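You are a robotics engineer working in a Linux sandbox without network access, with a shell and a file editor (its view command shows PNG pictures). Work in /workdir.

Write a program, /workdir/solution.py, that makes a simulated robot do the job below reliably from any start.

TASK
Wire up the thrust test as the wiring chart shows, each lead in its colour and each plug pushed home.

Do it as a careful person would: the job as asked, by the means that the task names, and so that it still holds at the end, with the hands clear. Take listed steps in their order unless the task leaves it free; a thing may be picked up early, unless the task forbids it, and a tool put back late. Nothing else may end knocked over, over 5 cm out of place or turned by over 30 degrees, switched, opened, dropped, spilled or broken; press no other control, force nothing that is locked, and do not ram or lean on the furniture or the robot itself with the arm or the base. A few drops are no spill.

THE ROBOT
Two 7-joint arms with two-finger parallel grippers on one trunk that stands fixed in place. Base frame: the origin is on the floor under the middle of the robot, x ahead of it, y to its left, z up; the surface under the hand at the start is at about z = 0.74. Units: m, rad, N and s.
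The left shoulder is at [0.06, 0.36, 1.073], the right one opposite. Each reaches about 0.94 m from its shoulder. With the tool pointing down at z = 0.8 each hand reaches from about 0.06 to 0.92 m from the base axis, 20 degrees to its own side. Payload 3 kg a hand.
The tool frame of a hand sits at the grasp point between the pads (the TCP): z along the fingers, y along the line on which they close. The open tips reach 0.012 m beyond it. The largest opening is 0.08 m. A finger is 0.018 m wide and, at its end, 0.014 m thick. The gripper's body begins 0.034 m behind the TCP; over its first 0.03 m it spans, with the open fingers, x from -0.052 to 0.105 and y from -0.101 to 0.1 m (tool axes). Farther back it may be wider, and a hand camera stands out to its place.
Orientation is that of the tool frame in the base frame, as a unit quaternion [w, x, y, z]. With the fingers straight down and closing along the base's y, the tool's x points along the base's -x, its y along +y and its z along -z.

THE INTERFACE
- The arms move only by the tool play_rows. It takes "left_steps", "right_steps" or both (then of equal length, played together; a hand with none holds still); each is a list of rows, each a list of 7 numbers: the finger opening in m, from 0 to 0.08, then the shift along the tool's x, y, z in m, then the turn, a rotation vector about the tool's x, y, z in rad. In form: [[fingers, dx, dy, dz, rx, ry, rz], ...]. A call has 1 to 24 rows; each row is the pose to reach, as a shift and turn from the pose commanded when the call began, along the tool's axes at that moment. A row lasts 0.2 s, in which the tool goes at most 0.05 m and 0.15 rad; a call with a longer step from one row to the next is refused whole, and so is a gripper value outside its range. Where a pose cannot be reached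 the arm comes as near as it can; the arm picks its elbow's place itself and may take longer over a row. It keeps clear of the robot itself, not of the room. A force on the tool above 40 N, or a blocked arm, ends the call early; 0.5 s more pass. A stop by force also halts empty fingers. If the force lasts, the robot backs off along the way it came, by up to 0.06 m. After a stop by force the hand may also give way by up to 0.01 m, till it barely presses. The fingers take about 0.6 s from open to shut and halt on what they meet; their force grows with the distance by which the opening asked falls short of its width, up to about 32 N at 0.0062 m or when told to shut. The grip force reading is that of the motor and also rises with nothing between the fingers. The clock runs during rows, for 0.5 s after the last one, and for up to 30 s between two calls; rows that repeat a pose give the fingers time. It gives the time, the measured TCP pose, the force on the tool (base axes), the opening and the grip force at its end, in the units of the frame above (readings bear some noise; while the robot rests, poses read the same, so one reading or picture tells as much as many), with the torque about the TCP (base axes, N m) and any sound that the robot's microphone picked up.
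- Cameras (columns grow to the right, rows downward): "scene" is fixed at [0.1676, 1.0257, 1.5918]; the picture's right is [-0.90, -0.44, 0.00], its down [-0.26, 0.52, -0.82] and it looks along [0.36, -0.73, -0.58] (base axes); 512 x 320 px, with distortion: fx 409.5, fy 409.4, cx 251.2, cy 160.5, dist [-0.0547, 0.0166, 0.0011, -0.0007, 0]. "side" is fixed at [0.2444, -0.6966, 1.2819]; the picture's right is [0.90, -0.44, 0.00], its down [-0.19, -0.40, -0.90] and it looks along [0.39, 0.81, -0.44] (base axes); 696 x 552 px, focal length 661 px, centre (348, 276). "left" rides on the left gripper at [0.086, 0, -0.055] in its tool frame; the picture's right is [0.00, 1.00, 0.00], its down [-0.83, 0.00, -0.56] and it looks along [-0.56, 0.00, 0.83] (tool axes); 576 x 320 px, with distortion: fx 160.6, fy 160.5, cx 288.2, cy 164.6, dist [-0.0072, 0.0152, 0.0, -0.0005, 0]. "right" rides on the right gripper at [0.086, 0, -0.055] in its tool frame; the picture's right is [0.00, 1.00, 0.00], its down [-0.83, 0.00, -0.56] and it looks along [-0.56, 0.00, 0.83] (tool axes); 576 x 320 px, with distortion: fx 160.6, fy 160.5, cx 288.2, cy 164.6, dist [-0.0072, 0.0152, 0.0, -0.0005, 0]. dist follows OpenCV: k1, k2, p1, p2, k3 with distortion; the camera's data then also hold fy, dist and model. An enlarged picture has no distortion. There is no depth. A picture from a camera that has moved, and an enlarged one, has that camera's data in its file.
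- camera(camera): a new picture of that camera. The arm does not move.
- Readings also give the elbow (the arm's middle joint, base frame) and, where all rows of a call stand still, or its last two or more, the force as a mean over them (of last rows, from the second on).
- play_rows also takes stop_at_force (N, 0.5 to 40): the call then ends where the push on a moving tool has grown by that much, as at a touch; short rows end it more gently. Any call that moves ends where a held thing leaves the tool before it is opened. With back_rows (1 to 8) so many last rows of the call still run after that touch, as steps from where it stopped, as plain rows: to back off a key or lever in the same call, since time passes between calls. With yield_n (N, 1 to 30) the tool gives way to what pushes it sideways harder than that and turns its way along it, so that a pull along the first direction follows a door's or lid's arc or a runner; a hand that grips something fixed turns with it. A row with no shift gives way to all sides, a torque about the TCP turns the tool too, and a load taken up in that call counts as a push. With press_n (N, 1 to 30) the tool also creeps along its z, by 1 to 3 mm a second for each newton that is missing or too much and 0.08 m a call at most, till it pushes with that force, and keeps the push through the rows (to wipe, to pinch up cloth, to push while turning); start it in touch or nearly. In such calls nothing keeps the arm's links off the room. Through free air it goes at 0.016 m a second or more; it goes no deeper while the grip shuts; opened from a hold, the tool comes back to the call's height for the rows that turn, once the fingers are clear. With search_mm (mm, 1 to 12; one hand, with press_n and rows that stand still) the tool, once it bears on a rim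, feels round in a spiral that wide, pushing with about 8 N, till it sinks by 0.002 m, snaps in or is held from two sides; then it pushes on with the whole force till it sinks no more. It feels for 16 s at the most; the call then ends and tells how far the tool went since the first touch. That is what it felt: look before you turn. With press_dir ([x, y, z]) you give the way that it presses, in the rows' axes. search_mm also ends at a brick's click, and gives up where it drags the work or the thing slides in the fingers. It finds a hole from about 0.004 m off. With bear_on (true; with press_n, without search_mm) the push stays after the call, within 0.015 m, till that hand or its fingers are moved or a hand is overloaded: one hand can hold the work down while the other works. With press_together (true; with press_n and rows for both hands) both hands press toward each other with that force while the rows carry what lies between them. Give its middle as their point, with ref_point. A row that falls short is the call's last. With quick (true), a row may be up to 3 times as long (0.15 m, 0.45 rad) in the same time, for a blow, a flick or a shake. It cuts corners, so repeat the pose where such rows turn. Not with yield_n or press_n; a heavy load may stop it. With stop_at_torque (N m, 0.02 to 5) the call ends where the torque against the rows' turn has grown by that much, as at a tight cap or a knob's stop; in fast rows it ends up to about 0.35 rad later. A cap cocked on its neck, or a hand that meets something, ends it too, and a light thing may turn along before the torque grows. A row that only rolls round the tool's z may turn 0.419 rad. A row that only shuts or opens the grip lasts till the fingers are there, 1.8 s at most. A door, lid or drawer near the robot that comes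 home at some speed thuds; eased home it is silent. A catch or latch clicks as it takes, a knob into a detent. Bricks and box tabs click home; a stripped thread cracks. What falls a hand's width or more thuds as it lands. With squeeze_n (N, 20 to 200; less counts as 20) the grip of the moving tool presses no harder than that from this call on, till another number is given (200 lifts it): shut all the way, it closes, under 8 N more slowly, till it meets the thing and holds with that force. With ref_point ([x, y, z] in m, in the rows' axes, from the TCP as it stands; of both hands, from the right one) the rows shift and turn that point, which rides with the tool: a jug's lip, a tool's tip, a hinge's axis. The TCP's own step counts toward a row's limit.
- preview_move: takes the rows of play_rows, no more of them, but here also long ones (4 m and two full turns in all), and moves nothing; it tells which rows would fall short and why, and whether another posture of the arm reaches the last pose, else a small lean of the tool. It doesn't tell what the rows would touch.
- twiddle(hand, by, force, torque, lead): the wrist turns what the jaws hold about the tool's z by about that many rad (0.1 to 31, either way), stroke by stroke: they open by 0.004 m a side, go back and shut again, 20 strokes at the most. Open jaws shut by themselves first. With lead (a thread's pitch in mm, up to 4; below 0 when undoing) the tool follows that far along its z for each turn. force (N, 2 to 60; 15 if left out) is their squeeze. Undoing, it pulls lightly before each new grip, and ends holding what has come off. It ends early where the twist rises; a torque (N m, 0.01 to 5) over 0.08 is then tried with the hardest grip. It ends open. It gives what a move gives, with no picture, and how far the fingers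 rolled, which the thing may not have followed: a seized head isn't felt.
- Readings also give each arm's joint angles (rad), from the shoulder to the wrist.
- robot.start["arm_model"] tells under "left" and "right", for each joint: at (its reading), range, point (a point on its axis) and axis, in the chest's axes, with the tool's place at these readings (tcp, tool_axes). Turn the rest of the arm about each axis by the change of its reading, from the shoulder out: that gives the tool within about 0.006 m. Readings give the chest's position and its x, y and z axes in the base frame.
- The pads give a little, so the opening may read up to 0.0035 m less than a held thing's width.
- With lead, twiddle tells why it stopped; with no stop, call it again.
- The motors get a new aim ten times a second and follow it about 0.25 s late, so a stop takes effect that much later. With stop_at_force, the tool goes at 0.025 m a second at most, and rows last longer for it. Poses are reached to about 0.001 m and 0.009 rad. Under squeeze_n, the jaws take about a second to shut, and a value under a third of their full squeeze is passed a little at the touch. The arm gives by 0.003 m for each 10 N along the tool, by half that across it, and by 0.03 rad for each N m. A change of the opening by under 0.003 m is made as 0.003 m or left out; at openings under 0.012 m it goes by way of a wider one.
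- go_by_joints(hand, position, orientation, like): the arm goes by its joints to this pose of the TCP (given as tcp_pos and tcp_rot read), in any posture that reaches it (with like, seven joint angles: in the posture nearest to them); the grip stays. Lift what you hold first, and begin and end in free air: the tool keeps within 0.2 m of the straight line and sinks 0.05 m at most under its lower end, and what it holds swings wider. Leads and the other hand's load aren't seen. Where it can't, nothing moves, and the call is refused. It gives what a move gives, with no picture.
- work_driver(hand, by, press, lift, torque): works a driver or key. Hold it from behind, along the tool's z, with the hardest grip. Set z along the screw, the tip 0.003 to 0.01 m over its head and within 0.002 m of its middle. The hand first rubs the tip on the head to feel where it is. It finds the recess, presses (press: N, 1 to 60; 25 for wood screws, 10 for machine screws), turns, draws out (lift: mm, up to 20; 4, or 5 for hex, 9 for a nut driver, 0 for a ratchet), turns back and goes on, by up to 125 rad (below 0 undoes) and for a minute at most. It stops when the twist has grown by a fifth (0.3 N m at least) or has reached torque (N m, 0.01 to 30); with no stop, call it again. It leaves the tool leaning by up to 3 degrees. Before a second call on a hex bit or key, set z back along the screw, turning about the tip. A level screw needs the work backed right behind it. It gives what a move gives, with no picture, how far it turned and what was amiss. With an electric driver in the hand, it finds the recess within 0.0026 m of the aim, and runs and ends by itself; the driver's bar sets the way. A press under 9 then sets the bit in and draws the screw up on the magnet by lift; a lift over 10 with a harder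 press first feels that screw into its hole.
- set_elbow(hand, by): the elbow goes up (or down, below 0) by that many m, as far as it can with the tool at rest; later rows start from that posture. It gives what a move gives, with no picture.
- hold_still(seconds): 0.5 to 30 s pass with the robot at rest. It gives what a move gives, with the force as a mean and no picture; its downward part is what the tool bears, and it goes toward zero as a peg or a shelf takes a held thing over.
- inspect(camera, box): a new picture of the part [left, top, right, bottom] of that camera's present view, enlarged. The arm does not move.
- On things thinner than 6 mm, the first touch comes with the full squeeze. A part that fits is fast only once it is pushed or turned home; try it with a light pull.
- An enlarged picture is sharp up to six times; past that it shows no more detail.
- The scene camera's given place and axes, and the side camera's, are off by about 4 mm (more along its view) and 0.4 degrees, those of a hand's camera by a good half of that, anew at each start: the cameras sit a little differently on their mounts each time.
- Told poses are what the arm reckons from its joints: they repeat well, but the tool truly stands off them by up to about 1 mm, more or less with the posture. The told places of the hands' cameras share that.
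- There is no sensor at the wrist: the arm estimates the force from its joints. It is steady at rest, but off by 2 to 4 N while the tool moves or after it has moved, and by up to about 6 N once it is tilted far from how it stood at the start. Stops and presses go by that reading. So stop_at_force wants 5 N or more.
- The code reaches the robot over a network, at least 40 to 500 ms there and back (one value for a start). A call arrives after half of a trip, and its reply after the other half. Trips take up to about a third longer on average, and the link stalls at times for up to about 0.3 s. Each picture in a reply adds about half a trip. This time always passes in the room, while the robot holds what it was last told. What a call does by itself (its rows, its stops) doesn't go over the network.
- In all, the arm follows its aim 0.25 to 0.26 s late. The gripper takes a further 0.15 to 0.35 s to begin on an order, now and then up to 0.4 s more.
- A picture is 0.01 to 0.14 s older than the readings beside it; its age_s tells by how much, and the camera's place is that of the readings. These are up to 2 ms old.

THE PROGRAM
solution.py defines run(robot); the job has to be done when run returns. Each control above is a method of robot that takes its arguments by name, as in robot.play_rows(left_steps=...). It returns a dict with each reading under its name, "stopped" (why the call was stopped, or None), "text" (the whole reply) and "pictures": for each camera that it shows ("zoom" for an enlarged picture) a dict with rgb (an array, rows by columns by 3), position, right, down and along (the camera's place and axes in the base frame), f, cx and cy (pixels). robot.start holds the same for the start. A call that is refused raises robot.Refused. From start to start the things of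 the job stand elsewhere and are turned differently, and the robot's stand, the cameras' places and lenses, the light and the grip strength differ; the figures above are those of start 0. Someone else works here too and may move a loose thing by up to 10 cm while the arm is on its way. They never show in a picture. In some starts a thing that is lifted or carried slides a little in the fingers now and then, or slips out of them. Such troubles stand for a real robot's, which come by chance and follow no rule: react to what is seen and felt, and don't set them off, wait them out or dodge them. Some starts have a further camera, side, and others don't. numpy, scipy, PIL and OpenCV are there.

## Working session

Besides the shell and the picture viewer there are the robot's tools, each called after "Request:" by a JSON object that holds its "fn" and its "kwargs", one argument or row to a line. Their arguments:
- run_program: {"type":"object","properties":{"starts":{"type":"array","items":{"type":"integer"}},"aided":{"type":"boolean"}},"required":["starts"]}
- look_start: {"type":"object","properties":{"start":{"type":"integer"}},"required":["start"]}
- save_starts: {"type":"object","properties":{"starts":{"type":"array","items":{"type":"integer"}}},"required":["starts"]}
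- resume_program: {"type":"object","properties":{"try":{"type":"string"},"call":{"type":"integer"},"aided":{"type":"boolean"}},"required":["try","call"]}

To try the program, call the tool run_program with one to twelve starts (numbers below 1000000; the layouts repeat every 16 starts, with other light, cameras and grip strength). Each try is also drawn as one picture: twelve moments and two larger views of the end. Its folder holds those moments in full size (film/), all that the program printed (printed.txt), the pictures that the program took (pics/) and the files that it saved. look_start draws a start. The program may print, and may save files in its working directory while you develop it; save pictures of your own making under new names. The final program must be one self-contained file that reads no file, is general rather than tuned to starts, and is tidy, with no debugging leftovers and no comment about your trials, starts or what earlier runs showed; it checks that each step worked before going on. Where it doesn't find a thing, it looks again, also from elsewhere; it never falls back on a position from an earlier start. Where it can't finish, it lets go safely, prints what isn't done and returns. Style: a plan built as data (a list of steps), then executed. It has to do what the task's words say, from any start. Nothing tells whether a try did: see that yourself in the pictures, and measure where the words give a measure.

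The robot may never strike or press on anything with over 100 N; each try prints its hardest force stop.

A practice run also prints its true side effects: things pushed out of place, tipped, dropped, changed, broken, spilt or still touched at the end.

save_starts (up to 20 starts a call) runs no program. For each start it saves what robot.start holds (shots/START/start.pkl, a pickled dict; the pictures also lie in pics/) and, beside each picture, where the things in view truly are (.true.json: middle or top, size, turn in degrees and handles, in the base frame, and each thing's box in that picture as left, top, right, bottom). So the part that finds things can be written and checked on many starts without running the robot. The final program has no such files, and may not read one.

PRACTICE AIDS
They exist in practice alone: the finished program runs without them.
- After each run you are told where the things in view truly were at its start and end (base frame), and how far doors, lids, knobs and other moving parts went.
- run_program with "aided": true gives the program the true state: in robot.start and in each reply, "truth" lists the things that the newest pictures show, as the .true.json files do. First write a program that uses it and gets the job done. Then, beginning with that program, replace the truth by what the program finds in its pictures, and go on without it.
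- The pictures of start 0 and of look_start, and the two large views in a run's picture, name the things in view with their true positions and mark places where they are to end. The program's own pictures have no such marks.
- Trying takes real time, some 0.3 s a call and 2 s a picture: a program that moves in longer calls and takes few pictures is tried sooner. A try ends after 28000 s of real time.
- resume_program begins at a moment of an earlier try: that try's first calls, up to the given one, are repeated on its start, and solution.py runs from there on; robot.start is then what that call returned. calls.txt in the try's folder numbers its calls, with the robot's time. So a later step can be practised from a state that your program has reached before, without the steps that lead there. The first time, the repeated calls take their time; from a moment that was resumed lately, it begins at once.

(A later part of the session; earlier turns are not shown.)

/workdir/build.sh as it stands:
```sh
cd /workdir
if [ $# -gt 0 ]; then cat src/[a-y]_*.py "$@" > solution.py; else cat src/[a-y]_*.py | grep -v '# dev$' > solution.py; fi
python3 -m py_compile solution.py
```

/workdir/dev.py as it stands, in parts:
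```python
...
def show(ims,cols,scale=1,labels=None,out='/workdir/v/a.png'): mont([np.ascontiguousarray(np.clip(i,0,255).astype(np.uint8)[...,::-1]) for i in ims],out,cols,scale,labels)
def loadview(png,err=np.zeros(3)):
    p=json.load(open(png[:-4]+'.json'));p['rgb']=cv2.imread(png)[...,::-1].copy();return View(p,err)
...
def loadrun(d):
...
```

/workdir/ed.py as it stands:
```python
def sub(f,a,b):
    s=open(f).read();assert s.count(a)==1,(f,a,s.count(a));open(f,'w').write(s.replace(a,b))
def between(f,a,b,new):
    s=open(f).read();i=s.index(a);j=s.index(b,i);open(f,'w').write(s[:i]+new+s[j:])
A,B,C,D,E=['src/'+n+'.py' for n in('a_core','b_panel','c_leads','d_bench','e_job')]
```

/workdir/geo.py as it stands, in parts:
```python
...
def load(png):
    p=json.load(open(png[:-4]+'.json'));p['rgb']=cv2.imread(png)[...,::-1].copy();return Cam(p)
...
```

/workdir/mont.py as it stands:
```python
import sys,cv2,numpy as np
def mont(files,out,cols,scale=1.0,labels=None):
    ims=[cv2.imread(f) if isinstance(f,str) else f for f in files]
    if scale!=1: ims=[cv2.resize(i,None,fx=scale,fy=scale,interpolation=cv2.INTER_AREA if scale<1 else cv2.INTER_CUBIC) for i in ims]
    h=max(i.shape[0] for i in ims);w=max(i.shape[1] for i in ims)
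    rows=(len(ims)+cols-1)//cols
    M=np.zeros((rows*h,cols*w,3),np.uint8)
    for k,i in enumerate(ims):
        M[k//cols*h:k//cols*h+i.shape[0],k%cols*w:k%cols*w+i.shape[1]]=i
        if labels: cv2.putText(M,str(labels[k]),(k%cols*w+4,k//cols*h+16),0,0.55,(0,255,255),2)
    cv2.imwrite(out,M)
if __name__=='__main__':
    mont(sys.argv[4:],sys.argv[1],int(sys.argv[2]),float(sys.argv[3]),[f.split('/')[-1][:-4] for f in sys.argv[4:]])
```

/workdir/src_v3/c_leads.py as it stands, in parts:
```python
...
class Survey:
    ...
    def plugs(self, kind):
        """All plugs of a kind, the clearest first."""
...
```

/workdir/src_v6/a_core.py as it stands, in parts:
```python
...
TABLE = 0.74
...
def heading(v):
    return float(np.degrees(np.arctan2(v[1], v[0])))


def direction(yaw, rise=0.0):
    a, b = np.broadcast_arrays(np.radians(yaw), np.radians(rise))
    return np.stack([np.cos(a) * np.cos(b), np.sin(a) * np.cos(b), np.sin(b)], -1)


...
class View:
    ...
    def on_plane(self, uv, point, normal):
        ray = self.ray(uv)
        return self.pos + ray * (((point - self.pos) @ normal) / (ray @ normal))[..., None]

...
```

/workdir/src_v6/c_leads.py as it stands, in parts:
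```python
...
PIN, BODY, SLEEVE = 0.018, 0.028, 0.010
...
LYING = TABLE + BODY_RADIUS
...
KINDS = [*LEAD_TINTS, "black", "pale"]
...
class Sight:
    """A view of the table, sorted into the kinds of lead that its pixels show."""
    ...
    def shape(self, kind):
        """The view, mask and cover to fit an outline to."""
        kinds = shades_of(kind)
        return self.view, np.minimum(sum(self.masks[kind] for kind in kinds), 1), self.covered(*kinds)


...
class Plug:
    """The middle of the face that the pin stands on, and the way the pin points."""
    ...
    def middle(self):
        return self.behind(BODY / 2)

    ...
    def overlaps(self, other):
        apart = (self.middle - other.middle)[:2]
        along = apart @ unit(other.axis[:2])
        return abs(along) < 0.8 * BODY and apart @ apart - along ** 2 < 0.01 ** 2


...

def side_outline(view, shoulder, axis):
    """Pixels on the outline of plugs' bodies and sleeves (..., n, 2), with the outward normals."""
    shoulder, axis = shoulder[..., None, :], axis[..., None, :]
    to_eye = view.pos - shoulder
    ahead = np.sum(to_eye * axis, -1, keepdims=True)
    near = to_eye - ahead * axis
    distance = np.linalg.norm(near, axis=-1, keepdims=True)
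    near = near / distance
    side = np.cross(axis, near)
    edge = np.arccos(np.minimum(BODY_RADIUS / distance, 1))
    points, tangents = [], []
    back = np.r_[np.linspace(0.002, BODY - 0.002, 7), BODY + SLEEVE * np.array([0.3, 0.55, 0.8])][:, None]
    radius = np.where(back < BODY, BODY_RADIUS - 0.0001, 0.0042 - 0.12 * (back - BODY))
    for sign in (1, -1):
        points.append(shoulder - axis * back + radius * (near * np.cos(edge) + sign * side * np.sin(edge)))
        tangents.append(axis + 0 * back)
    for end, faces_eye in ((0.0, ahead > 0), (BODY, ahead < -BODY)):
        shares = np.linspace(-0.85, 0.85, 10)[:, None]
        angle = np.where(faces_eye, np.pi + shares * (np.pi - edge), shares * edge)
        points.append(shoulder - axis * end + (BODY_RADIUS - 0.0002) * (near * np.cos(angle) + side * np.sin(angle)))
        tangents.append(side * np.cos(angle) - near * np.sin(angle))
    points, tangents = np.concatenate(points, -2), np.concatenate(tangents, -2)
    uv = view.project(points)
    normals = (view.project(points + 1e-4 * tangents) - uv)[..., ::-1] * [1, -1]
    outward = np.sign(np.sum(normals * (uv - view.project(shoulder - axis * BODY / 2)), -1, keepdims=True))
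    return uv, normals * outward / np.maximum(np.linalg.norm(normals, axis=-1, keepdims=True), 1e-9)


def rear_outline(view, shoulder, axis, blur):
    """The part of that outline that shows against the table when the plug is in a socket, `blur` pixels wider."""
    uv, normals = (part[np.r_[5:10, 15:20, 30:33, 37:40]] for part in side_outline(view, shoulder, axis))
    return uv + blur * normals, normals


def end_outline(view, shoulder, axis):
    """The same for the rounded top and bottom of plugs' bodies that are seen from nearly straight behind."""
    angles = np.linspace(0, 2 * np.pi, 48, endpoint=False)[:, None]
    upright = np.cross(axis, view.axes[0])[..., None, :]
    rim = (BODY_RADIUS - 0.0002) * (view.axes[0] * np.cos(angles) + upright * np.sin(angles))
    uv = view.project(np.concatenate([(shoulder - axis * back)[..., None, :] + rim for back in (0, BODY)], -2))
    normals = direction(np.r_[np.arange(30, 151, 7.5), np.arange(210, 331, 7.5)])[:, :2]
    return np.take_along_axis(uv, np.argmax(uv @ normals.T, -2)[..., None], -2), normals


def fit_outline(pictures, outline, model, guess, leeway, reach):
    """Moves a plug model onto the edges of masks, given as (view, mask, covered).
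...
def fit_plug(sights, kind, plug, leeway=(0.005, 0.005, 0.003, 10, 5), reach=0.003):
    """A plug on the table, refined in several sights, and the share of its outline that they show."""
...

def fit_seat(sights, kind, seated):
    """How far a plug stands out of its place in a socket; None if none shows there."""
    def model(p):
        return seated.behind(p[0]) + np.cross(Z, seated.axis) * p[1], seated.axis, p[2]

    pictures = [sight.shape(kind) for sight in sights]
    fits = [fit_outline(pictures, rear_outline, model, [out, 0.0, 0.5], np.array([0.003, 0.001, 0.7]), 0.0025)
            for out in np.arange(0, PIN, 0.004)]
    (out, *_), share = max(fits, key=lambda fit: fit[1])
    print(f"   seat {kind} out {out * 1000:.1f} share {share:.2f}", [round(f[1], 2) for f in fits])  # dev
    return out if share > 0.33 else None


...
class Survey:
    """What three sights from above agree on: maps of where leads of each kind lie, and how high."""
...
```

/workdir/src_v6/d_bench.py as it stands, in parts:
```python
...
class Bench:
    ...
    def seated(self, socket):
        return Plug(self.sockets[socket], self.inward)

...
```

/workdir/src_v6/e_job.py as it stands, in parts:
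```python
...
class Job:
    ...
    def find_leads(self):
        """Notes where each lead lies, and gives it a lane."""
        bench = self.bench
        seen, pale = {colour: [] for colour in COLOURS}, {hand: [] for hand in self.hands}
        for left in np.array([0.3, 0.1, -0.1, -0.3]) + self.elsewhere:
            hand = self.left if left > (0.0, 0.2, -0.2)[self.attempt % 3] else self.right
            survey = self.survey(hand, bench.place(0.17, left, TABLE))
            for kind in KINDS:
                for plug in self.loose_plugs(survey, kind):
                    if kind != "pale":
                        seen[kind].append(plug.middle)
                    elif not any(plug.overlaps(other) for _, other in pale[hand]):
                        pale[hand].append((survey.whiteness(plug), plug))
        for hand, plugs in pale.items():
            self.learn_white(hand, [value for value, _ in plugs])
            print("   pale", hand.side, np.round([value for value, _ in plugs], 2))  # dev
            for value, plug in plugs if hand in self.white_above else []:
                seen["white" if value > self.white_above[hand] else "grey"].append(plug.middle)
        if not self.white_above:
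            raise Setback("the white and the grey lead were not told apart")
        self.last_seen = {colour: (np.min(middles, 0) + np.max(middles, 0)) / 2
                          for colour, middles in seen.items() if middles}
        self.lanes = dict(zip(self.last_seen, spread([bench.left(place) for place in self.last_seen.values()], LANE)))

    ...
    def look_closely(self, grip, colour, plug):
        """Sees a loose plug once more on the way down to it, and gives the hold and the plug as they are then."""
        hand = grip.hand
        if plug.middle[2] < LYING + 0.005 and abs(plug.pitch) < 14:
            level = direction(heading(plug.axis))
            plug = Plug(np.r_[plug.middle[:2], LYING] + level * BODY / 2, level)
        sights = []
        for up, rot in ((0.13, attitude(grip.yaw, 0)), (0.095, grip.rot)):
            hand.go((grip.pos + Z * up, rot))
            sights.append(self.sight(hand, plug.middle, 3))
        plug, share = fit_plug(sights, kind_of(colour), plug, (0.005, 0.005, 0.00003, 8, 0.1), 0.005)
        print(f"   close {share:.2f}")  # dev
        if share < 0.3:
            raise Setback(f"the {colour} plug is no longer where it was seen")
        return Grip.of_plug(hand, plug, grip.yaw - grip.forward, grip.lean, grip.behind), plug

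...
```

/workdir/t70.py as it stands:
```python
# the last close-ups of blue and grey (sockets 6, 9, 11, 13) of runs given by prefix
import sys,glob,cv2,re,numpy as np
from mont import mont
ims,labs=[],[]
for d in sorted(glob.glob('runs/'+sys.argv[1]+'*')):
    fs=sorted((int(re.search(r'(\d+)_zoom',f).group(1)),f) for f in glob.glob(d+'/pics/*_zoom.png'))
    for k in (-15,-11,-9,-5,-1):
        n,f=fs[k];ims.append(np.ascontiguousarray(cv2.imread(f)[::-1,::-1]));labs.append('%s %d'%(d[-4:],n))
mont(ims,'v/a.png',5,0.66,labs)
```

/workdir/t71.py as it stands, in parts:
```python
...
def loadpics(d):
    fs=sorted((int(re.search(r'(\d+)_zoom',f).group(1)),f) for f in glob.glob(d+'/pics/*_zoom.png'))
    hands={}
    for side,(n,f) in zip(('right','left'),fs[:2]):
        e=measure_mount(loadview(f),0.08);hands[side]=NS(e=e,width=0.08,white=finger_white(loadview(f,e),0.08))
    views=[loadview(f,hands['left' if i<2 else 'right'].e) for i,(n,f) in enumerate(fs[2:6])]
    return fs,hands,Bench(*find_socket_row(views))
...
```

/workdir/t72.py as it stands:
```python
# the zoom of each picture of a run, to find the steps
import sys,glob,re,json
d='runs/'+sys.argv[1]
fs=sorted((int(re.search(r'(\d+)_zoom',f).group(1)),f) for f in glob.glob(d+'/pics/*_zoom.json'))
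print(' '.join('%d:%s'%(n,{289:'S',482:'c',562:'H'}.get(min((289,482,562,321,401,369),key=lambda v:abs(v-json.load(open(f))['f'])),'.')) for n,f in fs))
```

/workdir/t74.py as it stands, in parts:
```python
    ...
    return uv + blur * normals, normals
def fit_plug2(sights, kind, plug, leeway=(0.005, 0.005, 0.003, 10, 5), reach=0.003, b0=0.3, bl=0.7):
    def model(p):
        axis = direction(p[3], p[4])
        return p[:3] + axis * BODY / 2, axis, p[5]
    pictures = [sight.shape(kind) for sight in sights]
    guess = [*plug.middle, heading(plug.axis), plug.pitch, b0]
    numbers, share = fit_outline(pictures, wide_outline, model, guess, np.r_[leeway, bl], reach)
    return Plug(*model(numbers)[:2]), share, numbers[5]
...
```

```bash
cd /workdir && cmp solution.py sol_v6.py && cat > t77.py <<'EOF'
import pickle,numpy as np
out=pickle.load(open('/tmp/a.pkl','rb'))+pickle.load(open('/tmp/b.pkl','rb'))
print(len(out),len({o[0] for o in out}))
tot=[0,0];only=[0,0];err=[[],[]]
for d,n,T,*Q in out:
    for k in Q[0]:
        for j in (0,1):
            for m,y,g in Q[j][k]:
                if g<0.018: continue
                tot[j]+=1
                name='white' if k=='pale' else k
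                e=min([np.linalg.norm(t[1]-m) for t in T if t[0]==name],default=1)
                alone=not any(np.linalg.norm(m-m2)<0.008 for m2,_,_ in Q[1-j][k])
                if e<0.01 and not alone: err[j].append(e)
                if alone: only[j]+=1;print('only',('old','new')[j],d[5:],n,k,m.round(3),round(y),'err %.3f'%e)
                elif j==0 and (m[2]>0.765 and e>0.01): print('   high',d[5:],n,k,m.round(3),round(y),'err %.3f'%e)
print(tot,only,[np.mean(e).round(5) for e in err],[np.percentile(e,95).round(4) for e in err])
EOF
python3 t77.py
```

```text
335 13
only old 022_start58 71 pale [ 0.62  -0.068  0.77 ] 16 err 0.027
only new 022_start65 471 black [0.617 0.699 0.741] -1 err 0.234
only new 022_start65 471 black [0.507 0.7   0.74 ] 9 err 0.232
only new 022_start65 471 black [0.581 0.699 0.742] 0 err 0.227
only new 022_start65 471 black [0.709 0.703 0.736] -13 err 0.275
only new 022_start65 471 black [0.534 0.698 0.743] 2 err 0.227
only new 022_start65 471 black [0.466 0.699 0.742] 177 err 0.244
only new 022_start65 471 black [0.686 0.706 0.736] 0 err 0.266
only new 022_start66 393 pale [ 0.692 -0.022  0.759] -109 err 0.152
only new 022_start66 507 pale [ 0.694 -0.025  0.752] -108 err 0.155
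only new 022_start66 535 pale [ 0.694 -0.027  0.751] -107 err 0.155
only new 022_start66 563 pale [ 0.696 -0.016  0.755] -114 err 0.145
only new 022_start66 848 yellow [0.769 0.014 0.778] -11 err 0.027
only new 022_start66 848 pale [ 0.699 -0.017  0.751] 62 err 0.145
only new 022_start66 966 yellow [0.683 0.097 0.743] -86 err 0.145
only new 022_start66 966 pale [0.741 0.066 0.771] -121 err 0.060
only new 022_start66 1083 pale [0.733 0.056 0.769] -137 err 0.071
only new 022_start66 1083 pale [0.753 0.076 0.772] 29 err 0.045
only new 022_start66 1168 black [0.734 0.698 0.74 ] 3 err 0.323
only new 022_start66 1168 black [0.686 0.696 0.742] 3 err 0.334
only new 022_start66 1168 black [0.661 0.698 0.739] 176 err 0.345
only new 022_start66 1168 black [0.615 0.694 0.744] 170 err 0.361
only new 022_start66 1276 yellow [0.754 0.204 0.77 ] 31 err 0.045
only old 022_start66 1322 yellow [0.701 0.129 0.735] -105 err 0.136
only new 022_start66 1322 yellow [0.693 0.137 0.748] -126 err 0.133
only new 022_start66 1420 yellow [0.743 0.206 0.776] 63 err 0.054
only new 022_start66 1500 black [0.712 0.702 0.735] -12 err 0.333
only new 022_start66 1500 black [0.607 0.696 0.742] 178 err 0.367
only new 022_start66 1500 black [0.526 0.699 0.738] -160 err 0.418
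only new 022_start66 1500 black [0.58  0.697 0.74 ] 171 err 0.383
only new 022_start66 1542 green [0.735 0.152 0.772] -118 err 0.065
only new 022_start66 1582 red [0.603 0.405 0.751] -148 err 0.035
only new 022_start66 1582 yellow [0.739 0.206 0.779] 83 err 0.057
only old 022_start66 1622 black [0.686 0.691 0.747] 7 err 0.329
only new 022_start66 1622 black [0.688 0.697 0.74 ] 11 err 0.335
only new 022_start66 1622 black [0.733 0.698 0.74 ] -2 err 0.324
only new 022_start66 1622 black [0.64  0.697 0.74 ] 163 err 0.353
only new 022_start66 1622 black [0.602 0.698 0.739] 173 err 0.372
only new 022_start66 1622 black [0.546 0.702 0.734] -168 err 0.408
only new 022_start66 1654 red [0.626 0.417 0.746] -168 err 0.032
only old 022_start66 1654 black [0.706 0.692 0.745] -2 err 0.324
only new 022_start66 1654 black [0.709 0.699 0.739] -1 err 0.330
only new 022_start66 1654 black [0.67  0.698 0.74 ] 5 err 0.341
only new 022_start66 1654 black [0.647 0.697 0.74 ] 3 err 0.350
only new 022_start66 1654 black [0.571 0.696 0.741] 167 err 0.388
only new 022_start66 1654 black [0.619 0.697 0.74 ] 6 err 0.363
only new 022_start66 1708 green [0.727 0.14  0.769] -109 err 0.077
only old 022_start66 1780 red [0.653 0.455 0.744] 166 err 0.032
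only new 022_start66 1780 black [0.658 0.697 0.74 ] 10 err 0.346
only new 022_start66 1780 black [0.684 0.697 0.74 ] 4 err 0.336
only new 022_start66 1780 black [0.71  0.699 0.738] -4 err 0.330
only new 022_start66 1780 black [0.596 0.699 0.738] -177 err 0.376
only new 022_start66 1780 black [0.733 0.7   0.737] -6 err 0.326
only old 022_start66 1822 black [0.629 0.698 0.739] 23 err 0.359
only old 022_start66 1822 black [0.694 0.695 0.744] 13 err 0.331
only new 022_start66 1822 black [0.678 0.696 0.742] 12 err 0.337
only new 022_start66 1822 black [0.613 0.697 0.741] 167 err 0.365
only new 022_start66 1822 black [0.59  0.698 0.74 ] 177 err 0.379
only new 022_start66 1822 black [0.638 0.697 0.74 ] 171 err 0.354
only old 022_start66 1864 black [0.695 0.693 0.745] -173 err 0.328
only new 022_start66 1864 black [0.699 0.698 0.739] -175 err 0.332
only new 022_start66 1864 black [0.653 0.697 0.74 ] 5 err 0.348
only new 022_start66 1864 black [0.537 0.695 0.743] 171 err 0.408
only new 022_start66 1864 black [0.562 0.697 0.741] 176 err 0.393
only new 022_start66 1864 black [0.605 0.696 0.741] 170 err 0.369
only old 022_start66 1904 red [0.61  0.377 0.745] -157 err 0.033
   high 022_start74 71 pale [ 0.622 -0.068  0.771] 17 err 0.028
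only new 022_start74 589 pale [0.688 0.013 0.77 ] -114 err 0.063
only new 022_start79 459 pale [ 0.714 -0.036  0.763] 60 err 0.111
only new 022_start79 630 pale [0.732 0.011 0.771] -111 err 0.070
only new 022_start84 454 pale [ 0.714 -0.077  0.764] 49 err 0.105
only new 022_start84 574 pale [ 0.753 -0.021  0.774] 22 err 0.044
only new 022_start84 574 pale [ 0.692 -0.124  0.751] -106 err 0.155
only new 022_start84 691 pale [ 0.696 -0.115  0.753] -117 err 0.146
only new 019_start43 168 black [0.688 0.653 0.735] -8 err 0.213
only new 019_start43 168 black [0.643 0.65  0.739] -2 err 0.222
only new 019_start43 168 black [0.56  0.65  0.739] 174 err 0.263
only new 020_start37 577 pale [ 0.699 -0.071  0.754] -115 err 0.147
only new 020_start37 689 pale [ 0.7   -0.069  0.755] -117 err 0.146
only new 020_start49 459 black [0.589 0.698 0.742] 10 err 0.225
only new 020_start49 459 black [0.514 0.698 0.741] 178 err 0.227
only new 020_start49 459 black [0.48  0.698 0.741] 177 err 0.236
only new 020_start49 459 black [0.546 0.697 0.742] 1 err 0.222
only new 020_start49 459 black [0.394 0.705 0.737] 174 err 0.282
only old 020_start58 181 pale [ 0.638 -0.039  0.745] 5 err 0.002
only old 020_start58 181 pale [ 0.638 -0.05   0.749] 48 err 0.011
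only new 020_start58 181 pale [ 0.623 -0.058  0.758] 30 err 0.012
only old 020_start58 201 pale [ 0.637 -0.039  0.745] 3 err 0.001
only new 020_start58 201 pale [ 0.622 -0.055  0.757] 27 err 0.011
only old 020_start58 221 pale [ 0.635 -0.04   0.746] 1 err 0.002
only new 020_start58 221 pale [ 0.623 -0.055  0.756] 27 err 0.011
only old 020_start58 241 pale [ 0.635 -0.04   0.746] 1 err 0.002
only new 020_start58 241 pale [ 0.623 -0.055  0.756] 27 err 0.011
only old 020_start58 261 pale [ 0.636 -0.04   0.745] 1 err 0.001
only new 020_start58 261 pale [ 0.624 -0.053  0.754] 28 err 0.009
only new 020_start58 261 pale [ 0.646 -0.036  0.743] 2 err 0.011
only old 020_start58 281 pale [ 0.636 -0.04   0.746] 2 err 0.001
only new 020_start58 281 pale [ 0.622 -0.055  0.757] 27 err 0.011
only old 020_start58 397 pale [ 0.618 -0.051  0.746] 64 err 0.009
only old 020_start58 397 pale [ 0.612 -0.066  0.77 ] 15 err 0.030
only new 020_start58 397 pale [ 0.62  -0.059  0.76 ] 26 err 0.015
only old 020_start58 425 pale [ 0.618 -0.052  0.747] 63 err 0.009
only new 020_start58 425 pale [ 0.62  -0.059  0.759] 26 err 0.015
only old 020_start58 467 pale [ 0.635 -0.04   0.746] 2 err 0.002
only old 020_start58 467 pale [ 0.636 -0.053  0.746] 32 err 0.010
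only new 020_start58 467 pale [ 0.625 -0.051  0.752] 23 err 0.008
only new 020_start58 467 pale [ 0.644 -0.037  0.744] -3 err 0.008
only old 020_start58 493 pale [ 0.637 -0.039  0.744] 5 err 0.003
only old 020_start58 493 pale [ 0.641 -0.051  0.748] 37 err 0.012
only new 020_start58 493 pale [ 0.626 -0.056  0.757] 31 err 0.011
only new 020_start58 493 pale [ 0.647 -0.037  0.742] -3 err 0.011
only new 020_start58 1062 black [0.592 0.648 0.742] 7 err 0.352
only new 020_start58 1062 black [0.497 0.649 0.742] -179 err 0.403
only new 020_start58 1062 black [0.523 0.649 0.741] 175 err 0.388
only new 020_start58 1062 black [0.568 0.648 0.742] 17 err 0.363
only new 020_start58 1062 black [0.471 0.649 0.742] -179 err 0.420
only old 020_start58 1305 black [0.724 0.648 0.741] -5 err 0.317
only old 020_start58 1305 black [0.416 0.615 0.767] 176 err 0.434
only old 020_start58 1305 black [0.418 0.6   0.78 ] 170 err 0.422
only new 020_start58 1305 black [0.71  0.613 0.768] -2 err 0.281
only new 020_start58 1305 black [0.713 0.632 0.753] -6 err 0.301
only new 020_start58 1305 black [0.696 0.595 0.783] 2 err 0.266
only new 020_start58 1305 black [0.438 0.631 0.753] 172 err 0.429
only new 020_start58 1305 black [0.414 0.631 0.755] 173 err 0.446
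only new 020_start58 1405 black [0.71  0.622 0.76 ] -6 err 0.291
only new 020_start58 1405 black [0.703 0.604 0.775] 0 err 0.273
only new 020_start58 1417 pale [0.646 0.034 0.75 ] 11 err 0.011
only old 020_start58 1580 pale [ 0.591 -0.21   0.753] 139 err 0.252
only new 020_start58 1580 pale [ 0.595 -0.209  0.745] 126 err 0.250
only new 020_start58 1708 pale [ 0.627 -0.267  0.751] -151 err 0.301
only old 020_start58 1744 pale [0.656 0.034 0.748] 4 err 0.001
only new 020_start58 1744 pale [0.651 0.036 0.754] 13 err 0.008
only old 020_start61 59 pale [ 0.649 -0.198  0.75 ] -131 err 0.216
only new 020_start61 59 pale [ 0.671 -0.196  0.743] 4 err 0.209
only new 020_start61 565 pale [0.655 0.043 0.749] 66 err 0.134
only new 020_start61 648 pale [0.647 0.03  0.747] -123 err 0.149
[1553, 1630] [29, 106] [np.float64(0.00243), np.float64(0.00254)] [np.float64(0.0072), np.float64(0.0076)]
```

```bash
cd /workdir && cat > /tmp/e.py <<'EOF'
from ed import *
sub(C,'''def side_outline(view, shoulder, axis):
    """Pixels on the outline of plugs' bodies and sleeves (..., n, 2), with the outward normals."""''',
'''def side_outline(view, shoulder, axis, blur):
    """Pixels `blur` outside the outline of plugs' bodies and sleeves (..., n, 2), with the outward normals."""''')
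sub(C,'''    return uv, normals * outward / np.maximum(np.linalg.norm(normals, axis=-1, keepdims=True), 1e-9)
''','''    normals *= outward / np.maximum(np.linalg.norm(normals, axis=-1, keepdims=True), 1e-9)
    return uv + blur * normals, normals
''')
between(C,'def rear_outline','def end_outline','''def rear_outline(view, shoulder, axis, blur):
    """The part of that outline that shows against the table when the plug is in a socket."""
    return [part[np.r_[5:10, 15:20, 30:33, 37:40]] for part in side_outline(view, shoulder, axis, blur)]


''')
between(C,'def fit_plug','def fit_seat','''def fit_plug(sights, kind, plug, leeway=(0.005, 0.005, 0.003, 10, 5, 0.001), reach=0.003):
    """A plug on the table, refined in several sights, and the share of its outline that they show.

    The leeway is for its middle, its heading, its pitch and the pictures' blur."""
    def model(p):
        axis = direction(p[3], p[4])
        return p[:3] + axis * BODY / 2, axis, p[5]

    pictures = [sight.shape(kind) for sight in sights]
    guess = [*plug.middle, heading(plug.axis), plug.pitch, 0.0]
    numbers, share = fit_outline(pictures, side_outline, model, guess, np.array(leeway), reach)
    return Plug(*model(numbers)[:2]), share


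''')
sub(E,'(0.005, 0.005, 0.00003, 8, 0.1), 0.005)','(0.005, 0.005, 0.00003, 8, 0.1, 0.8), 0.005)')
sub(E,'''                    elif not any(plug.overlaps(other) for _, other in pale[hand]):
''','''                    elif plug.middle[2] < LYING + 0.015 and not any(plug.overlaps(other) for _, other in pale[hand]):
''')
EOF
PYTHONPATH=. python3 /tmp/e.py && cat > t78.py <<'EOF'
from t71 import *
fs,hands,B=loadpics('runs/032_start3024');F=dict(fs);h=hands['right']
for a,b in ((322,324),(335,337),(347,349),(293,295),(370,372)):
    S=[Sight(loadview(F[n],h.e),h,B) for n in (a,b)];v=S[0].view
    m=v.on_plane(v.size/2,Z*LYING,Z);ax=direction(heading(v.tool_rot[:,1])-90)
    for off in (0,0.012,0.02,0.04):
        p=Plug(m+ax*(BODY/2-off),ax)
        p1,s1=fit_plug(S,'pale',p,(0.005, 0.005, 0.00003, 8, 0.1, 0.8),0.005)
        print(a,off,p1.middle,round(heading(p1.axis),1),round(s1,2),end=' | ')
    print()
# surveys unchanged?
out=pickle.load(open('/tmp/a.pkl','rb'));n=bad=0
for d in ('runs/022_start58','runs/022_start74'):
    log,calls,B,sight=loadrun(d);L=[l for l in log if l['stack'][2]=='survey'];idx={l['n']:i for i,l in enumerate(L)}
    for o in out:
        if o[0]!=d: continue
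        i=idx[o[1]];S_=[sight(l) for l in L[i:i+3]];v=S_[1].view;S=Survey(S_,v.on_plane(v.size/2,Z*TABLE,Z),(0.4,0.48))
        for k in KINDS:
            n+=len(o[3][k])
            if len(S.plugs[k])!=len(o[3][k]) or any(min(np.linalg.norm(p.middle-m) for m,_,_ in o[3][k])>0.001 for p in S.plugs[k]): bad+=1;print(d,o[1],k,[p.middle for p in S.plugs[k]],o[3][k])
    l=[l for l in log if 'stands_out' in l['stack']][-2:]
    print(fit_seat([sight(x) for x in l],'pale',B.seated(13)))
print(n,bad)
EOF
OMP_NUM_THREADS=1 python3 t78.py
```

```text
322 0 [ 0.5875 -0.0518  0.7465] -60.0 0.76 | 322 0.012 [ 0.587  -0.051   0.7465] -60.0 0.62 | 322 0.02 [ 0.5844 -0.0456  0.7465] -62.5 0.26 | 322 0.04 [ 0.5739 -0.0275  0.7465] -64.7 0.21 | 
335 0 [ 0.5874 -0.052   0.7465] -60.2 0.65 | 335 0.012 [ 0.5861 -0.0497  0.7465] -59.5 0.45 | 335 0.02 [ 0.5823 -0.0426  0.7465] -62.2 0.21 | 335 0.04 [ 0.5693 -0.0182  0.7465] -63.2 0.3 | 
347 0 [ 0.5877 -0.0523  0.7465] -60.0 0.61 | 347 0.012 [ 0.5859 -0.0491  0.7465] -60.0 0.31 | 347 0.02 [ 0.5838 -0.0445  0.7465] -60.5 0.17 | 347 0.04 [ 0.5689 -0.0176  0.7465] -63.8 0.3 | 
293 0 [0.5771 0.0036 0.7465] 2.1 0.62 | 293 0.012 [0.5718 0.0032 0.7465] 4.4 0.31 | 293 0.02 [0.5595 0.0038 0.7465] 5.6 0.24 | 293 0.04 [0.5314 0.0008 0.7465] 0.5 0.16 | 
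370 0 [ 0.6302 -0.0028  0.7465] -9.2 0.65 | 370 0.012 [ 0.6242 -0.0006  0.7465] -7.5 0.29 | 370 0.02 [ 0.6194 -0.0007  0.7465] -9.3 0.19 | 370 0.04 [0.5903 0.0017 0.7465] -17.0 0.15 | 
   seat pale out 0.8 share 0.97 [0.97, 0.94, 0.38, 0.41, 0.19]
0.0007894525488909829
   seat pale out -1.4 share 0.81 [0.81, 0.31, 0.47, 0.34, 0.31]
-0.0013733158765422207
200 0
```

```bash
cd /workdir && bash build.sh && awk 'length>120{print FILENAME": "FNR": "length}' solution.py; grep -c "dev" solution.py; diff sol_v6.py solution.py; cp solution.py sol_v7.py; cp -r src src_v7; python3 -c "
print([(s,s%16) for s in (410011,523452,77182,901231,264714,638257)])"
```

```text
0
596,597c596,597
< def side_outline(view, shoulder, axis):
<     """Pixels on the outline of plugs' bodies and sleeves (..., n, 2), with the outward normals."""
---
> def side_outline(view, shoulder, axis, blur):
>     """Pixels `blur` outside the outline of plugs' bodies and sleeves (..., n, 2), with the outward normals."""
621c621,622
<     return uv, normals * outward / np.maximum(np.linalg.norm(normals, axis=-1, keepdims=True), 1e-9)
---
>     normals *= outward / np.maximum(np.linalg.norm(normals, axis=-1, keepdims=True), 1e-9)
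>     return uv + blur * normals, normals
625,627c626,627
<     """The part of that outline that shows against the table when the plug is in a socket, `blur` pixels wider."""
<     uv, normals = (part[np.r_[5:10, 15:20, 30:33, 37:40]] for part in side_outline(view, shoulder, axis))
<     return uv + blur * normals, normals
---
>     """The part of that outline that shows against the table when the plug is in a socket."""
>     return [part[np.r_[5:10, 15:20, 30:33, 37:40]] for part in side_outline(view, shoulder, axis, blur)]
674,675c674,677
< def fit_plug(sights, kind, plug, leeway=(0.005, 0.005, 0.003, 10, 5), reach=0.003):
<     """A plug on the table, refined in several sights, and the share of its outline that they show."""
---
> def fit_plug(sights, kind, plug, leeway=(0.005, 0.005, 0.003, 10, 5, 0.001), reach=0.003):
>     """A plug on the table, refined in several sights, and the share of its outline that they show.
> 
>     The leeway is for its middle, its heading, its pitch and the pictures' blur."""
678c680
<         return p[:3] + axis * BODY / 2, axis
---
>         return p[:3] + axis * BODY / 2, axis, p[5]
681c683
<     guess = [*plug.middle, heading(plug.axis), plug.pitch]
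---
>     guess = [*plug.middle, heading(plug.axis), plug.pitch, 0.0]
683c685
<     return Plug(*model(numbers)), share
---
>     return Plug(*model(numbers)[:2]), share
1164c1166
<                     elif not any(plug.overlaps(other) for _, other in pale[hand]):
---
>                     elif plug.middle[2] < LYING + 0.015 and not any(plug.overlaps(other) for _, other in pale[hand]):
1273c1275
<         plug, share = fit_plug(sights, kind_of(colour), plug, (0.005, 0.005, 0.00003, 8, 0.1), 0.005)
---
>         plug, share = fit_plug(sights, kind_of(colour), plug, (0.005, 0.005, 0.00003, 8, 0.1, 0.8), 0.005)
[(410011, 11), (523452, 12), (77182, 14), (901231, 15), (264714, 10), (638257, 1)]
```

Request:
{"fn": "run_program", "kwargs": {
  "starts": [410011,523452,77182,901231,264714,638257]
}}

```text
start 410011: the program ran to its end; ended at 1554 s after 812 calls; force stops 0; side effects: none; picture: runs/033_start410011/film.png
truly, at the start (base frame, m): black lead middle [0.631, 0.443, 0.746]; black plug middle [0.719, 0.443, 0.748], turned 100.0 degrees; black plug middle [0.711, 0.397, 0.746], turned 54.0 degrees; green lead middle [0.613, 0.315, 0.742]; green plug middle [0.719, 0.298, 0.746], turned -111.0 degrees; green plug middle [0.699, 0.252, 0.746], turned -114.0 degrees; red lead middle [0.561, 0.175, 0.743]; red plug middle [0.658, 0.182, 0.746], turned -102.0 degrees; red plug middle [0.648, 0.131, 0.746], turned -102.0 degrees; yellow lead middle [0.568, 0.061, 0.742]; yellow plug middle [0.67, 0.052, 0.746], turned -110.0 degrees; yellow plug middle [0.652, 0.003, 0.746], turned -110.0 degrees; white lead middle [0.583, -0.081, 0.742]; white plug middle [0.69, -0.039, 0.746], turned -82.0 degrees; white plug middle [0.697, -0.091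, 0.746], turned -82.0 degrees; blue lead middle [0.574, -0.195, 0.743]
truly, at the end (base frame, m): black lead middle [0.665, 0.263, 0.762]; black plug middle [0.75, 0.333, 0.78], turned -90.0 degrees; black plug middle [0.75, 0.209, 0.78], turned -90.0 degrees; green lead middle [0.676, -0.006, 0.768]; green plug middle [0.75, 0.123, 0.78], turned -90.0 degrees; green plug middle [0.75, -0.122, 0.78], turned -90.0 degrees; red lead middle [0.663, 0.319, 0.762]; red plug middle [0.75, 0.376, 0.78], turned -90.0 degrees; red plug middle [0.75, 0.252, 0.78], turned -90.0 degrees; yellow lead middle [0.671, 0.062, 0.762]; yellow plug middle [0.75, 0.166, 0.78], turned -90.0 degrees; yellow plug middle [0.75, -0.036, 0.78], turned -90.0 degrees; white lead middle [0.672, -0.105, 0.764]; white plug middle [0.748, 0.037, 0.78], turned -90.0 degrees; white plug middle [0.748, -0.248, 0.78], turned -91.0 degrees; blue lead middle [0.67, 0.007, 0.763]
All plugs are home.

start 523452: the program ran to its end; ended at 1418 s after 800 calls; force stops 0; side effects: none; picture: runs/033_start523452/film.png
truly, at the start (base frame, m): black lead middle [0.631, 0.35, 0.743]; black plug middle [0.691, 0.426, 0.746], turned -53.0 degrees; black plug middle [0.722, 0.385, 0.746], turned -53.0 degrees; green lead middle [0.489, 0.149, 0.742]; green plug middle [0.586, 0.194, 0.746], turned -79.0 degrees; green plug middle [0.596, 0.143, 0.746], turned -79.0 degrees; red lead middle [0.606, 0.215, 0.747]; red plug middle [0.702, 0.209, 0.746], turned -111.0 degrees; red plug middle [0.684, 0.161, 0.746], turned -111.0 degrees; yellow lead middle [0.625, 0.018, 0.743]; yellow plug middle [0.72, 0.059, 0.746], turned -78.0 degrees; yellow plug middle [0.725, 0.009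, 0.746], turned -82.0 degrees; white lead middle [0.584, -0.04, 0.742]; white plug middle [0.698, -0.047, 0.746], turned -104.0 degrees; white plug middle [0.685, -0.096, 0.746], turned -107.0 degrees; blue lead middle [0.57, -0.153, 0.743]
truly, at the end (base frame, m): black lead middle [0.665, 0.264, 0.762]; black plug middle [0.75, 0.334, 0.78], turned -90.0 degrees; black plug middle [0.75, 0.21, 0.78], turned -90.0 degrees; green lead middle [0.675, -0.005, 0.768]; green plug middle [0.75, 0.123, 0.78], turned -90.0 degrees; green plug middle [0.75, -0.121, 0.78], turned -90.0 degrees; red lead middle [0.666, 0.33, 0.765]; red plug middle [0.75, 0.377, 0.78], turned -90.0 degrees; red plug middle [0.75, 0.253, 0.78], turned -90.0 degrees; yellow lead middle [0.671, 0.062, 0.762]; yellow plug middle [0.75, 0.166, 0.78], turned -90.0 degrees; yellow plug middle [0.75, -0.035, 0.78], turned -90.0 degrees; white lead middle [0.672, -0.105, 0.764]; white plug middle [0.748, 0.037, 0.78], turned -90.0 degrees; white plug middle [0.748, -0.248, 0.78], turned -91.0 degrees; blue lead middle [0.67, 0.008, 0.763]
All plugs are home.

start 77182: the program ran to its end; ended at 1585 s after 765 calls; force stops 0; side effects: none; picture: runs/033_start77182/film.png
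truly, at the start (base frame, m): black lead middle [0.568, 0.39, 0.743]; black plug middle [0.633, 0.462, 0.746], turned -57.0 degrees; black plug middle [0.661, 0.418, 0.746], turned -57.0 degrees; green lead middle [0.559, 0.275, 0.742]; green plug middle [0.644, 0.339, 0.746], turned -67.0 degrees; green plug middle [0.665, 0.291, 0.746], turned -67.0 degrees; red lead middle [0.591, 0.163, 0.743]; red plug middle [0.674, 0.215, 0.746], turned -74.0 degrees; red plug middle [0.688, 0.165, 0.746], turned -74.0 degrees; yellow lead middle [0.6, 0.067, 0.742]; yellow plug middle [0.699, 0.095, 0.746], turned -89.0 degrees; yellow plug middle [0.699, 0.043, 0.746], turned -89.0 degrees; white lead middle [0.592, -0.012, 0.742]; white plug middle [0.706, -0.001, 0.746], turned -98.0 degrees; white plug middle [0.699, -0.053, 0.746], turned -98.0 degrees; blue lead middle [0.568, -0.124, 0.743]
truly, at the end (base frame, m): black lead middle [0.665, 0.313, 0.762]; black plug middle [0.75, 0.383, 0.78], turned -90.0 degrees; black plug middle [0.75, 0.259, 0.78], turned -90.0 degrees; green lead middle [0.676, 0.044, 0.768]; green plug middle [0.75, 0.173, 0.78], turned -90.0 degrees; green plug middle [0.75, -0.072, 0.78], turned -90.0 degrees; red lead middle [0.663, 0.368, 0.762]; red plug middle [0.75, 0.426, 0.78], turned -90.0 degrees; red plug middle [0.75, 0.302, 0.78], turned -90.0 degrees; yellow lead middle [0.67, 0.113, 0.762]; yellow plug middle [0.75, 0.216, 0.78], turned -90.0 degrees; yellow plug middle [0.75, 0.014, 0.78], turned -90.0 degrees; white lead middle [0.672, -0.055, 0.764]; white plug middle [0.748, 0.087, 0.78], turned -89.0 degrees; white plug middle [0.748, -0.199, 0.78], turned -90.0 degrees; blue lead middle [0.668, 0.054, 0.762]
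All plugs are home.

start 901231: the program ran to its end; ended at 1596 s after 874 calls; force stops 0; side effects: none; picture: runs/033_start901231/film.png
truly, at the start (base frame, m): black lead middle [0.639, 0.312, 0.743]; black plug middle [0.723, 0.36, 0.746], turned -75.0 degrees; black plug middle [0.736, 0.31, 0.746], turned -75.0 degrees; green lead middle [0.571, 0.251, 0.742]; green plug middle [0.677, 0.265, 0.746], turned -97.0 degrees; green plug middle [0.671, 0.213, 0.746], turned -97.0 degrees; red lead middle [0.67, 0.118, 0.743]; red plug middle [0.758, 0.159, 0.746], turned -81.0 degrees; red plug middle [0.767, 0.107, 0.746], turned -81.0 degrees; yellow lead middle [0.57, 0.011, 0.742]; yellow plug middle [0.667, 0.045, 0.746], turned -86.0 degrees; yellow plug middle [0.671, -0.007, 0.746], turned -86.0 degrees; white lead middle [0.628, -0.101, 0.742]; white plug middle [0.734, -0.058, 0.746], turned -81.0 degrees; white plug middle [0.742, -0.109, 0.746], turned -81.0 degrees; blue lead middle [0.662, -0.159, 0.744]
truly, at the end (base frame, m): black lead middle [0.714, 0.267, 0.761]; black plug middle [0.8, 0.333, 0.78], turned -90.0 degrees; black plug middle [0.8, 0.21, 0.78], turned -90.0 degrees; green lead middle [0.723, -0.005, 0.771]; green plug middle [0.8, 0.123, 0.78], turned -90.0 degrees; green plug middle [0.8, -0.121, 0.78], turned -90.0 degrees; red lead middle [0.713, 0.319, 0.763]; red plug middle [0.8, 0.376, 0.78], turned -90.0 degrees; red plug middle [0.8, 0.253, 0.78], turned -90.0 degrees; yellow lead middle [0.72, 0.063, 0.762]; yellow plug middle [0.8, 0.166, 0.78], turned -90.0 degrees; yellow plug middle [0.8, -0.035, 0.78], turned -90.0 degrees; white lead middle [0.722, -0.105, 0.763]; white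 plug middle [0.798, 0.037, 0.78], turned -89.0 degrees; white plug middle [0.798, -0.248, 0.78], turned -90.0 degrees; blue lead middle [0.721, 0.007, 0.766]
Setback: the blue lead is not plugged in yet.
All plugs are home.

start 264714: the program ran to its end; ended at 1602 s after 830 calls; force stops 0; side effects: none; picture: runs/033_start264714/film.png
truly, at the start (base frame, m): black lead middle [0.6, 0.328, 0.743]; black plug middle [0.678, 0.385, 0.746], turned -69.0 degrees; black plug middle [0.697, 0.337, 0.746], turned -69.0 degrees; green lead middle [0.514, 0.206, 0.742]; green plug middle [0.601, 0.269, 0.746], turned -68.0 degrees; green plug middle [0.62, 0.22, 0.746], turned -68.0 degrees; red lead middle [0.555, 0.116, 0.743]; red plug middle [0.644, 0.156, 0.746], turned -80.0 degrees; red plug middle [0.644, 0.129, 0.747], turned -60.0 degrees; yellow lead middle [0.623, 0.063, 0.745]; yellow plug middle [0.722, 0.059, 0.746], turned -104.0 degrees; yellow plug middle [0.711, 0.008, 0.746], turned -111.0 degrees; white lead middle [0.523, -0.062, 0.742]; white plug middle [0.639, -0.041, 0.746], turned -85.0 degrees; white plug middle [0.628, -0.056, 0.746], turned -77.0 degrees; blue lead middle [0.572, -0.129, 0.743]
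truly, at the end (base frame, m): black lead middle [0.665, 0.263, 0.762]; black plug middle [0.75, 0.333, 0.78], turned -90.0 degrees; black plug middle [0.75, 0.209, 0.78], turned -90.0 degrees; green lead middle [0.676, -0.005, 0.767]; green plug middle [0.75, 0.123, 0.78], turned -90.0 degrees; green plug middle [0.75, -0.122, 0.78], turned -90.0 degrees; red lead middle [0.663, 0.318, 0.761]; red plug middle [0.75, 0.376, 0.78], turned -90.0 degrees; red plug middle [0.75, 0.252, 0.78], turned -90.0 degrees; yellow lead middle [0.67, 0.063, 0.761]; yellow plug middle [0.75, 0.166, 0.78], turned -90.0 degrees; yellow plug middle [0.75, -0.036, 0.78], turned -90.0 degrees; white lead middle [0.672, -0.105, 0.764]; white plug middle [0.748, 0.037, 0.78], turned -89.0 degrees; white plug middle [0.748, -0.248, 0.78], turned -91.0 degrees; blue lead middle [0.67, 0.007, 0.762]
Setback: the hand met something on its way down to the white lead.
Setback: the hand met something on its way down to the white lead.
All plugs are home.

start 638257: the program ran to its end; ended at 1725 s after 817 calls; force stops 0; side effects: none; picture: runs/033_start638257/film.png
truly, at the start (base frame, m): black lead middle [0.504, 0.344, 0.744]; black plug middle [0.567, 0.416, 0.746], turned -54.0 degrees; black plug middle [0.591, 0.384, 0.747], turned -50.0 degrees; green lead middle [0.532, 0.306, 0.744]; green plug middle [0.64, 0.306, 0.746], turned -103.0 degrees; green plug middle [0.625, 0.258, 0.746], turned -105.0 degrees; red lead middle [0.502, 0.194, 0.743]; red plug middle [0.6, 0.199, 0.746], turned -103.0 degrees; red plug middle [0.588, 0.148, 0.746], turned -103.0 degrees; yellow lead middle [0.636, 0.036, 0.746]; yellow plug middle [0.706, 0.104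, 0.746], turned -54.0 degrees; yellow plug middle [0.737, 0.062, 0.746], turned -54.0 degrees; white lead middle [0.533, 0.021, 0.742]; white plug middle [0.646, -0.002, 0.746], turned -114.0 degrees; white plug middle [0.624, -0.049, 0.746], turned -114.0 degrees; blue lead middle [0.636, -0.151, 0.743]
truly, at the end (base frame, m): black lead middle [0.668, 0.309, 0.761]; black plug middle [0.75, 0.383, 0.78], turned -90.0 degrees; black plug middle [0.75, 0.259, 0.78], turned -90.0 degrees; green lead middle [0.691, 0.06, 0.779]; green plug middle [0.75, 0.173, 0.78], turned -90.0 degrees; green plug middle [0.75, -0.072, 0.78], turned -90.0 degrees; red lead middle [0.664, 0.368, 0.761]; red plug middle [0.75, 0.426, 0.78], turned -90.0 degrees; red plug middle [0.75, 0.302, 0.78], turned -90.0 degrees; yellow lead middle [0.671, 0.116, 0.762]; yellow plug middle [0.75, 0.216, 0.78], turned -90.0 degrees; yellow plug middle [0.75, 0.014, 0.78], turned -90.0 degrees; white lead middle [0.672, -0.055, 0.764]; white plug middle [0.748, 0.087, 0.78], turned -90.0 degrees; white plug middle [0.748, -0.198, 0.78], turned -91.0 degrees; blue lead middle [0.667, 0.054, 0.764]
All plugs are home.
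```

```bash
cd /workdir && python3 t70.py 033; python3 t72.py 033_start901231; echo; python3 t72.py 033_start264714
```

```text
3:. 7:. 9:c 11:c 15:c 16:c 20:. 22:. 24:. 26:. 29:. 31:. 37:. 40:. 42:. 44:. 46:. 49:. 52:. 55:S 57:S 59:S 62:S 64:S 66:S 70:S 72:S 75:S 77:S 80:S 82:S 85:S 87:S 89:S 105:S 107:S 109:S 124:S 126:S 129:S 143:S 146:S 148:S 163:S 166:S 168:S 182:S 184:S 186:S 200:S 202:S 204:S 219:S 221:S 223:S 226:c 229:c 243:S 245:S 247:S 250:c 252:c 258:H 272:S 274:S 276:S 279:c 281:c 294:S 296:S 298:S 302:c 304:c 309:H 322:S 324:S 326:S 328:S 330:S 333:S 337:c 339:c 344:H 360:S 362:S 364:S 369:c 371:c 376:H 390:S 392:S 394:S 396:S 398:S 400:S 403:S 405:S 407:S 410:c 412:c 417:H 431:S 433:S 435:S 438:c 440:c 452:S 454:S 456:S 460:c 462:c 468:H 483:S 485:S 487:S 490:S 493:S 495:S 507:S 509:S 511:S 524:S 526:S 528:S 540:S 542:S 544:S 557:S 559:S 561:S 564:c 566:c 578:S 580:S 582:S 585:c 587:c 598:S 600:S 603:S 607:c 609:c 614:H 626:S 628:S 631:S 635:c 637:c 649:S 651:S 653:S 656:c 658:c 664:H 678:S 680:S 682:S 685:c 687:c 693:H 705:S 707:S 709:S 712:c 714:c 719:H 735:S 737:S 739:S 741:S 743:S 745:S 748:c 750:c 755:H 769:S 771:S 773:S 776:c 778:c 784:H 797:S 799:S 802:S 804:S 806:S 808:S 812:c 814:c 819:H 832:S 834:S 836:S 839:c 841:c 853:S 855:S 857:S 860:c 862:c 867:H 881:c 883:c 885:c 887:c 889:c 891:c 893:c 895:c 897:c 899:c 901:c 903:c 905:c 907:c 909:c 911:c 914:c 916:c 918:c 920:c 922:c 924:c 926:c 928:c 930:c 932:c 934:c 936:c

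3:. 7:. 10:c 11:c 15:c 16:c 20:. 22:. 24:. 27:. 29:. 31:. 37:. 40:. 42:. 44:. 47:. 49:. 53:. 55:S 58:S 60:S 63:S 65:S 67:S 71:S 74:S 76:S 79:S 81:S 83:S 86:S 88:S 90:S 106:S 108:S 110:S 125:S 127:S 129:S 137:S 139:S 141:S 156:S 158:S 160:S 175:S 178:S 180:S 194:S 196:S 198:S 200:S 202:S 204:S 219:S 221:S 223:S 227:c 229:c 234:H 249:S 251:S 253:S 256:c 258:c 270:S 272:S 274:S 278:c 280:c 285:H 302:S 304:S 306:S 308:S 310:S 313:S 317:c 319:c 324:S 326:S 328:S 332:c 334:c 339:H 354:S 356:S 358:S 362:c 364:c 375:S 377:S 380:S 384:c 386:c 391:H 405:S 407:S 409:S 411:S 413:S 415:S 418:S 420:S 422:S 426:c 428:c 441:S 443:S 445:S 449:c 451:c 457:H 470:S 472:S 474:S 477:c 479:c 490:S 492:S 494:S 499:c 501:c 506:H 520:S 522:S 524:S 527:S 529:S 531:S 535:c 537:c 543:H 558:S 560:S 562:S 565:c 567:c 580:S 582:S 584:S 587:c 589:c 594:H 609:S 611:S 613:S 616:c 618:c 623:H 638:S 640:S 642:S 645:c 647:c 659:S 661:S 663:S 666:c 668:c 673:H 687:S 689:S 691:S 694:S 696:S 698:S 701:c 703:c 708:H 721:S 723:S 725:S 729:c 731:c 736:H 751:S 753:S 755:S 757:S 759:S 761:S 766:c 768:c 773:H 786:S 788:S 790:S 793:c 795:c 808:S 810:S 812:S 815:c 817:c 822:H 837:c 839:c 841:c 843:c 845:c 847:c 849:c 851:c 853:c 855:c 857:c 859:c 861:c 863:c 865:c 867:c 870:c 872:c 874:c 876:c 878:c 880:c 882:c 884:c 886:c 888:c 890:c 892:c
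```

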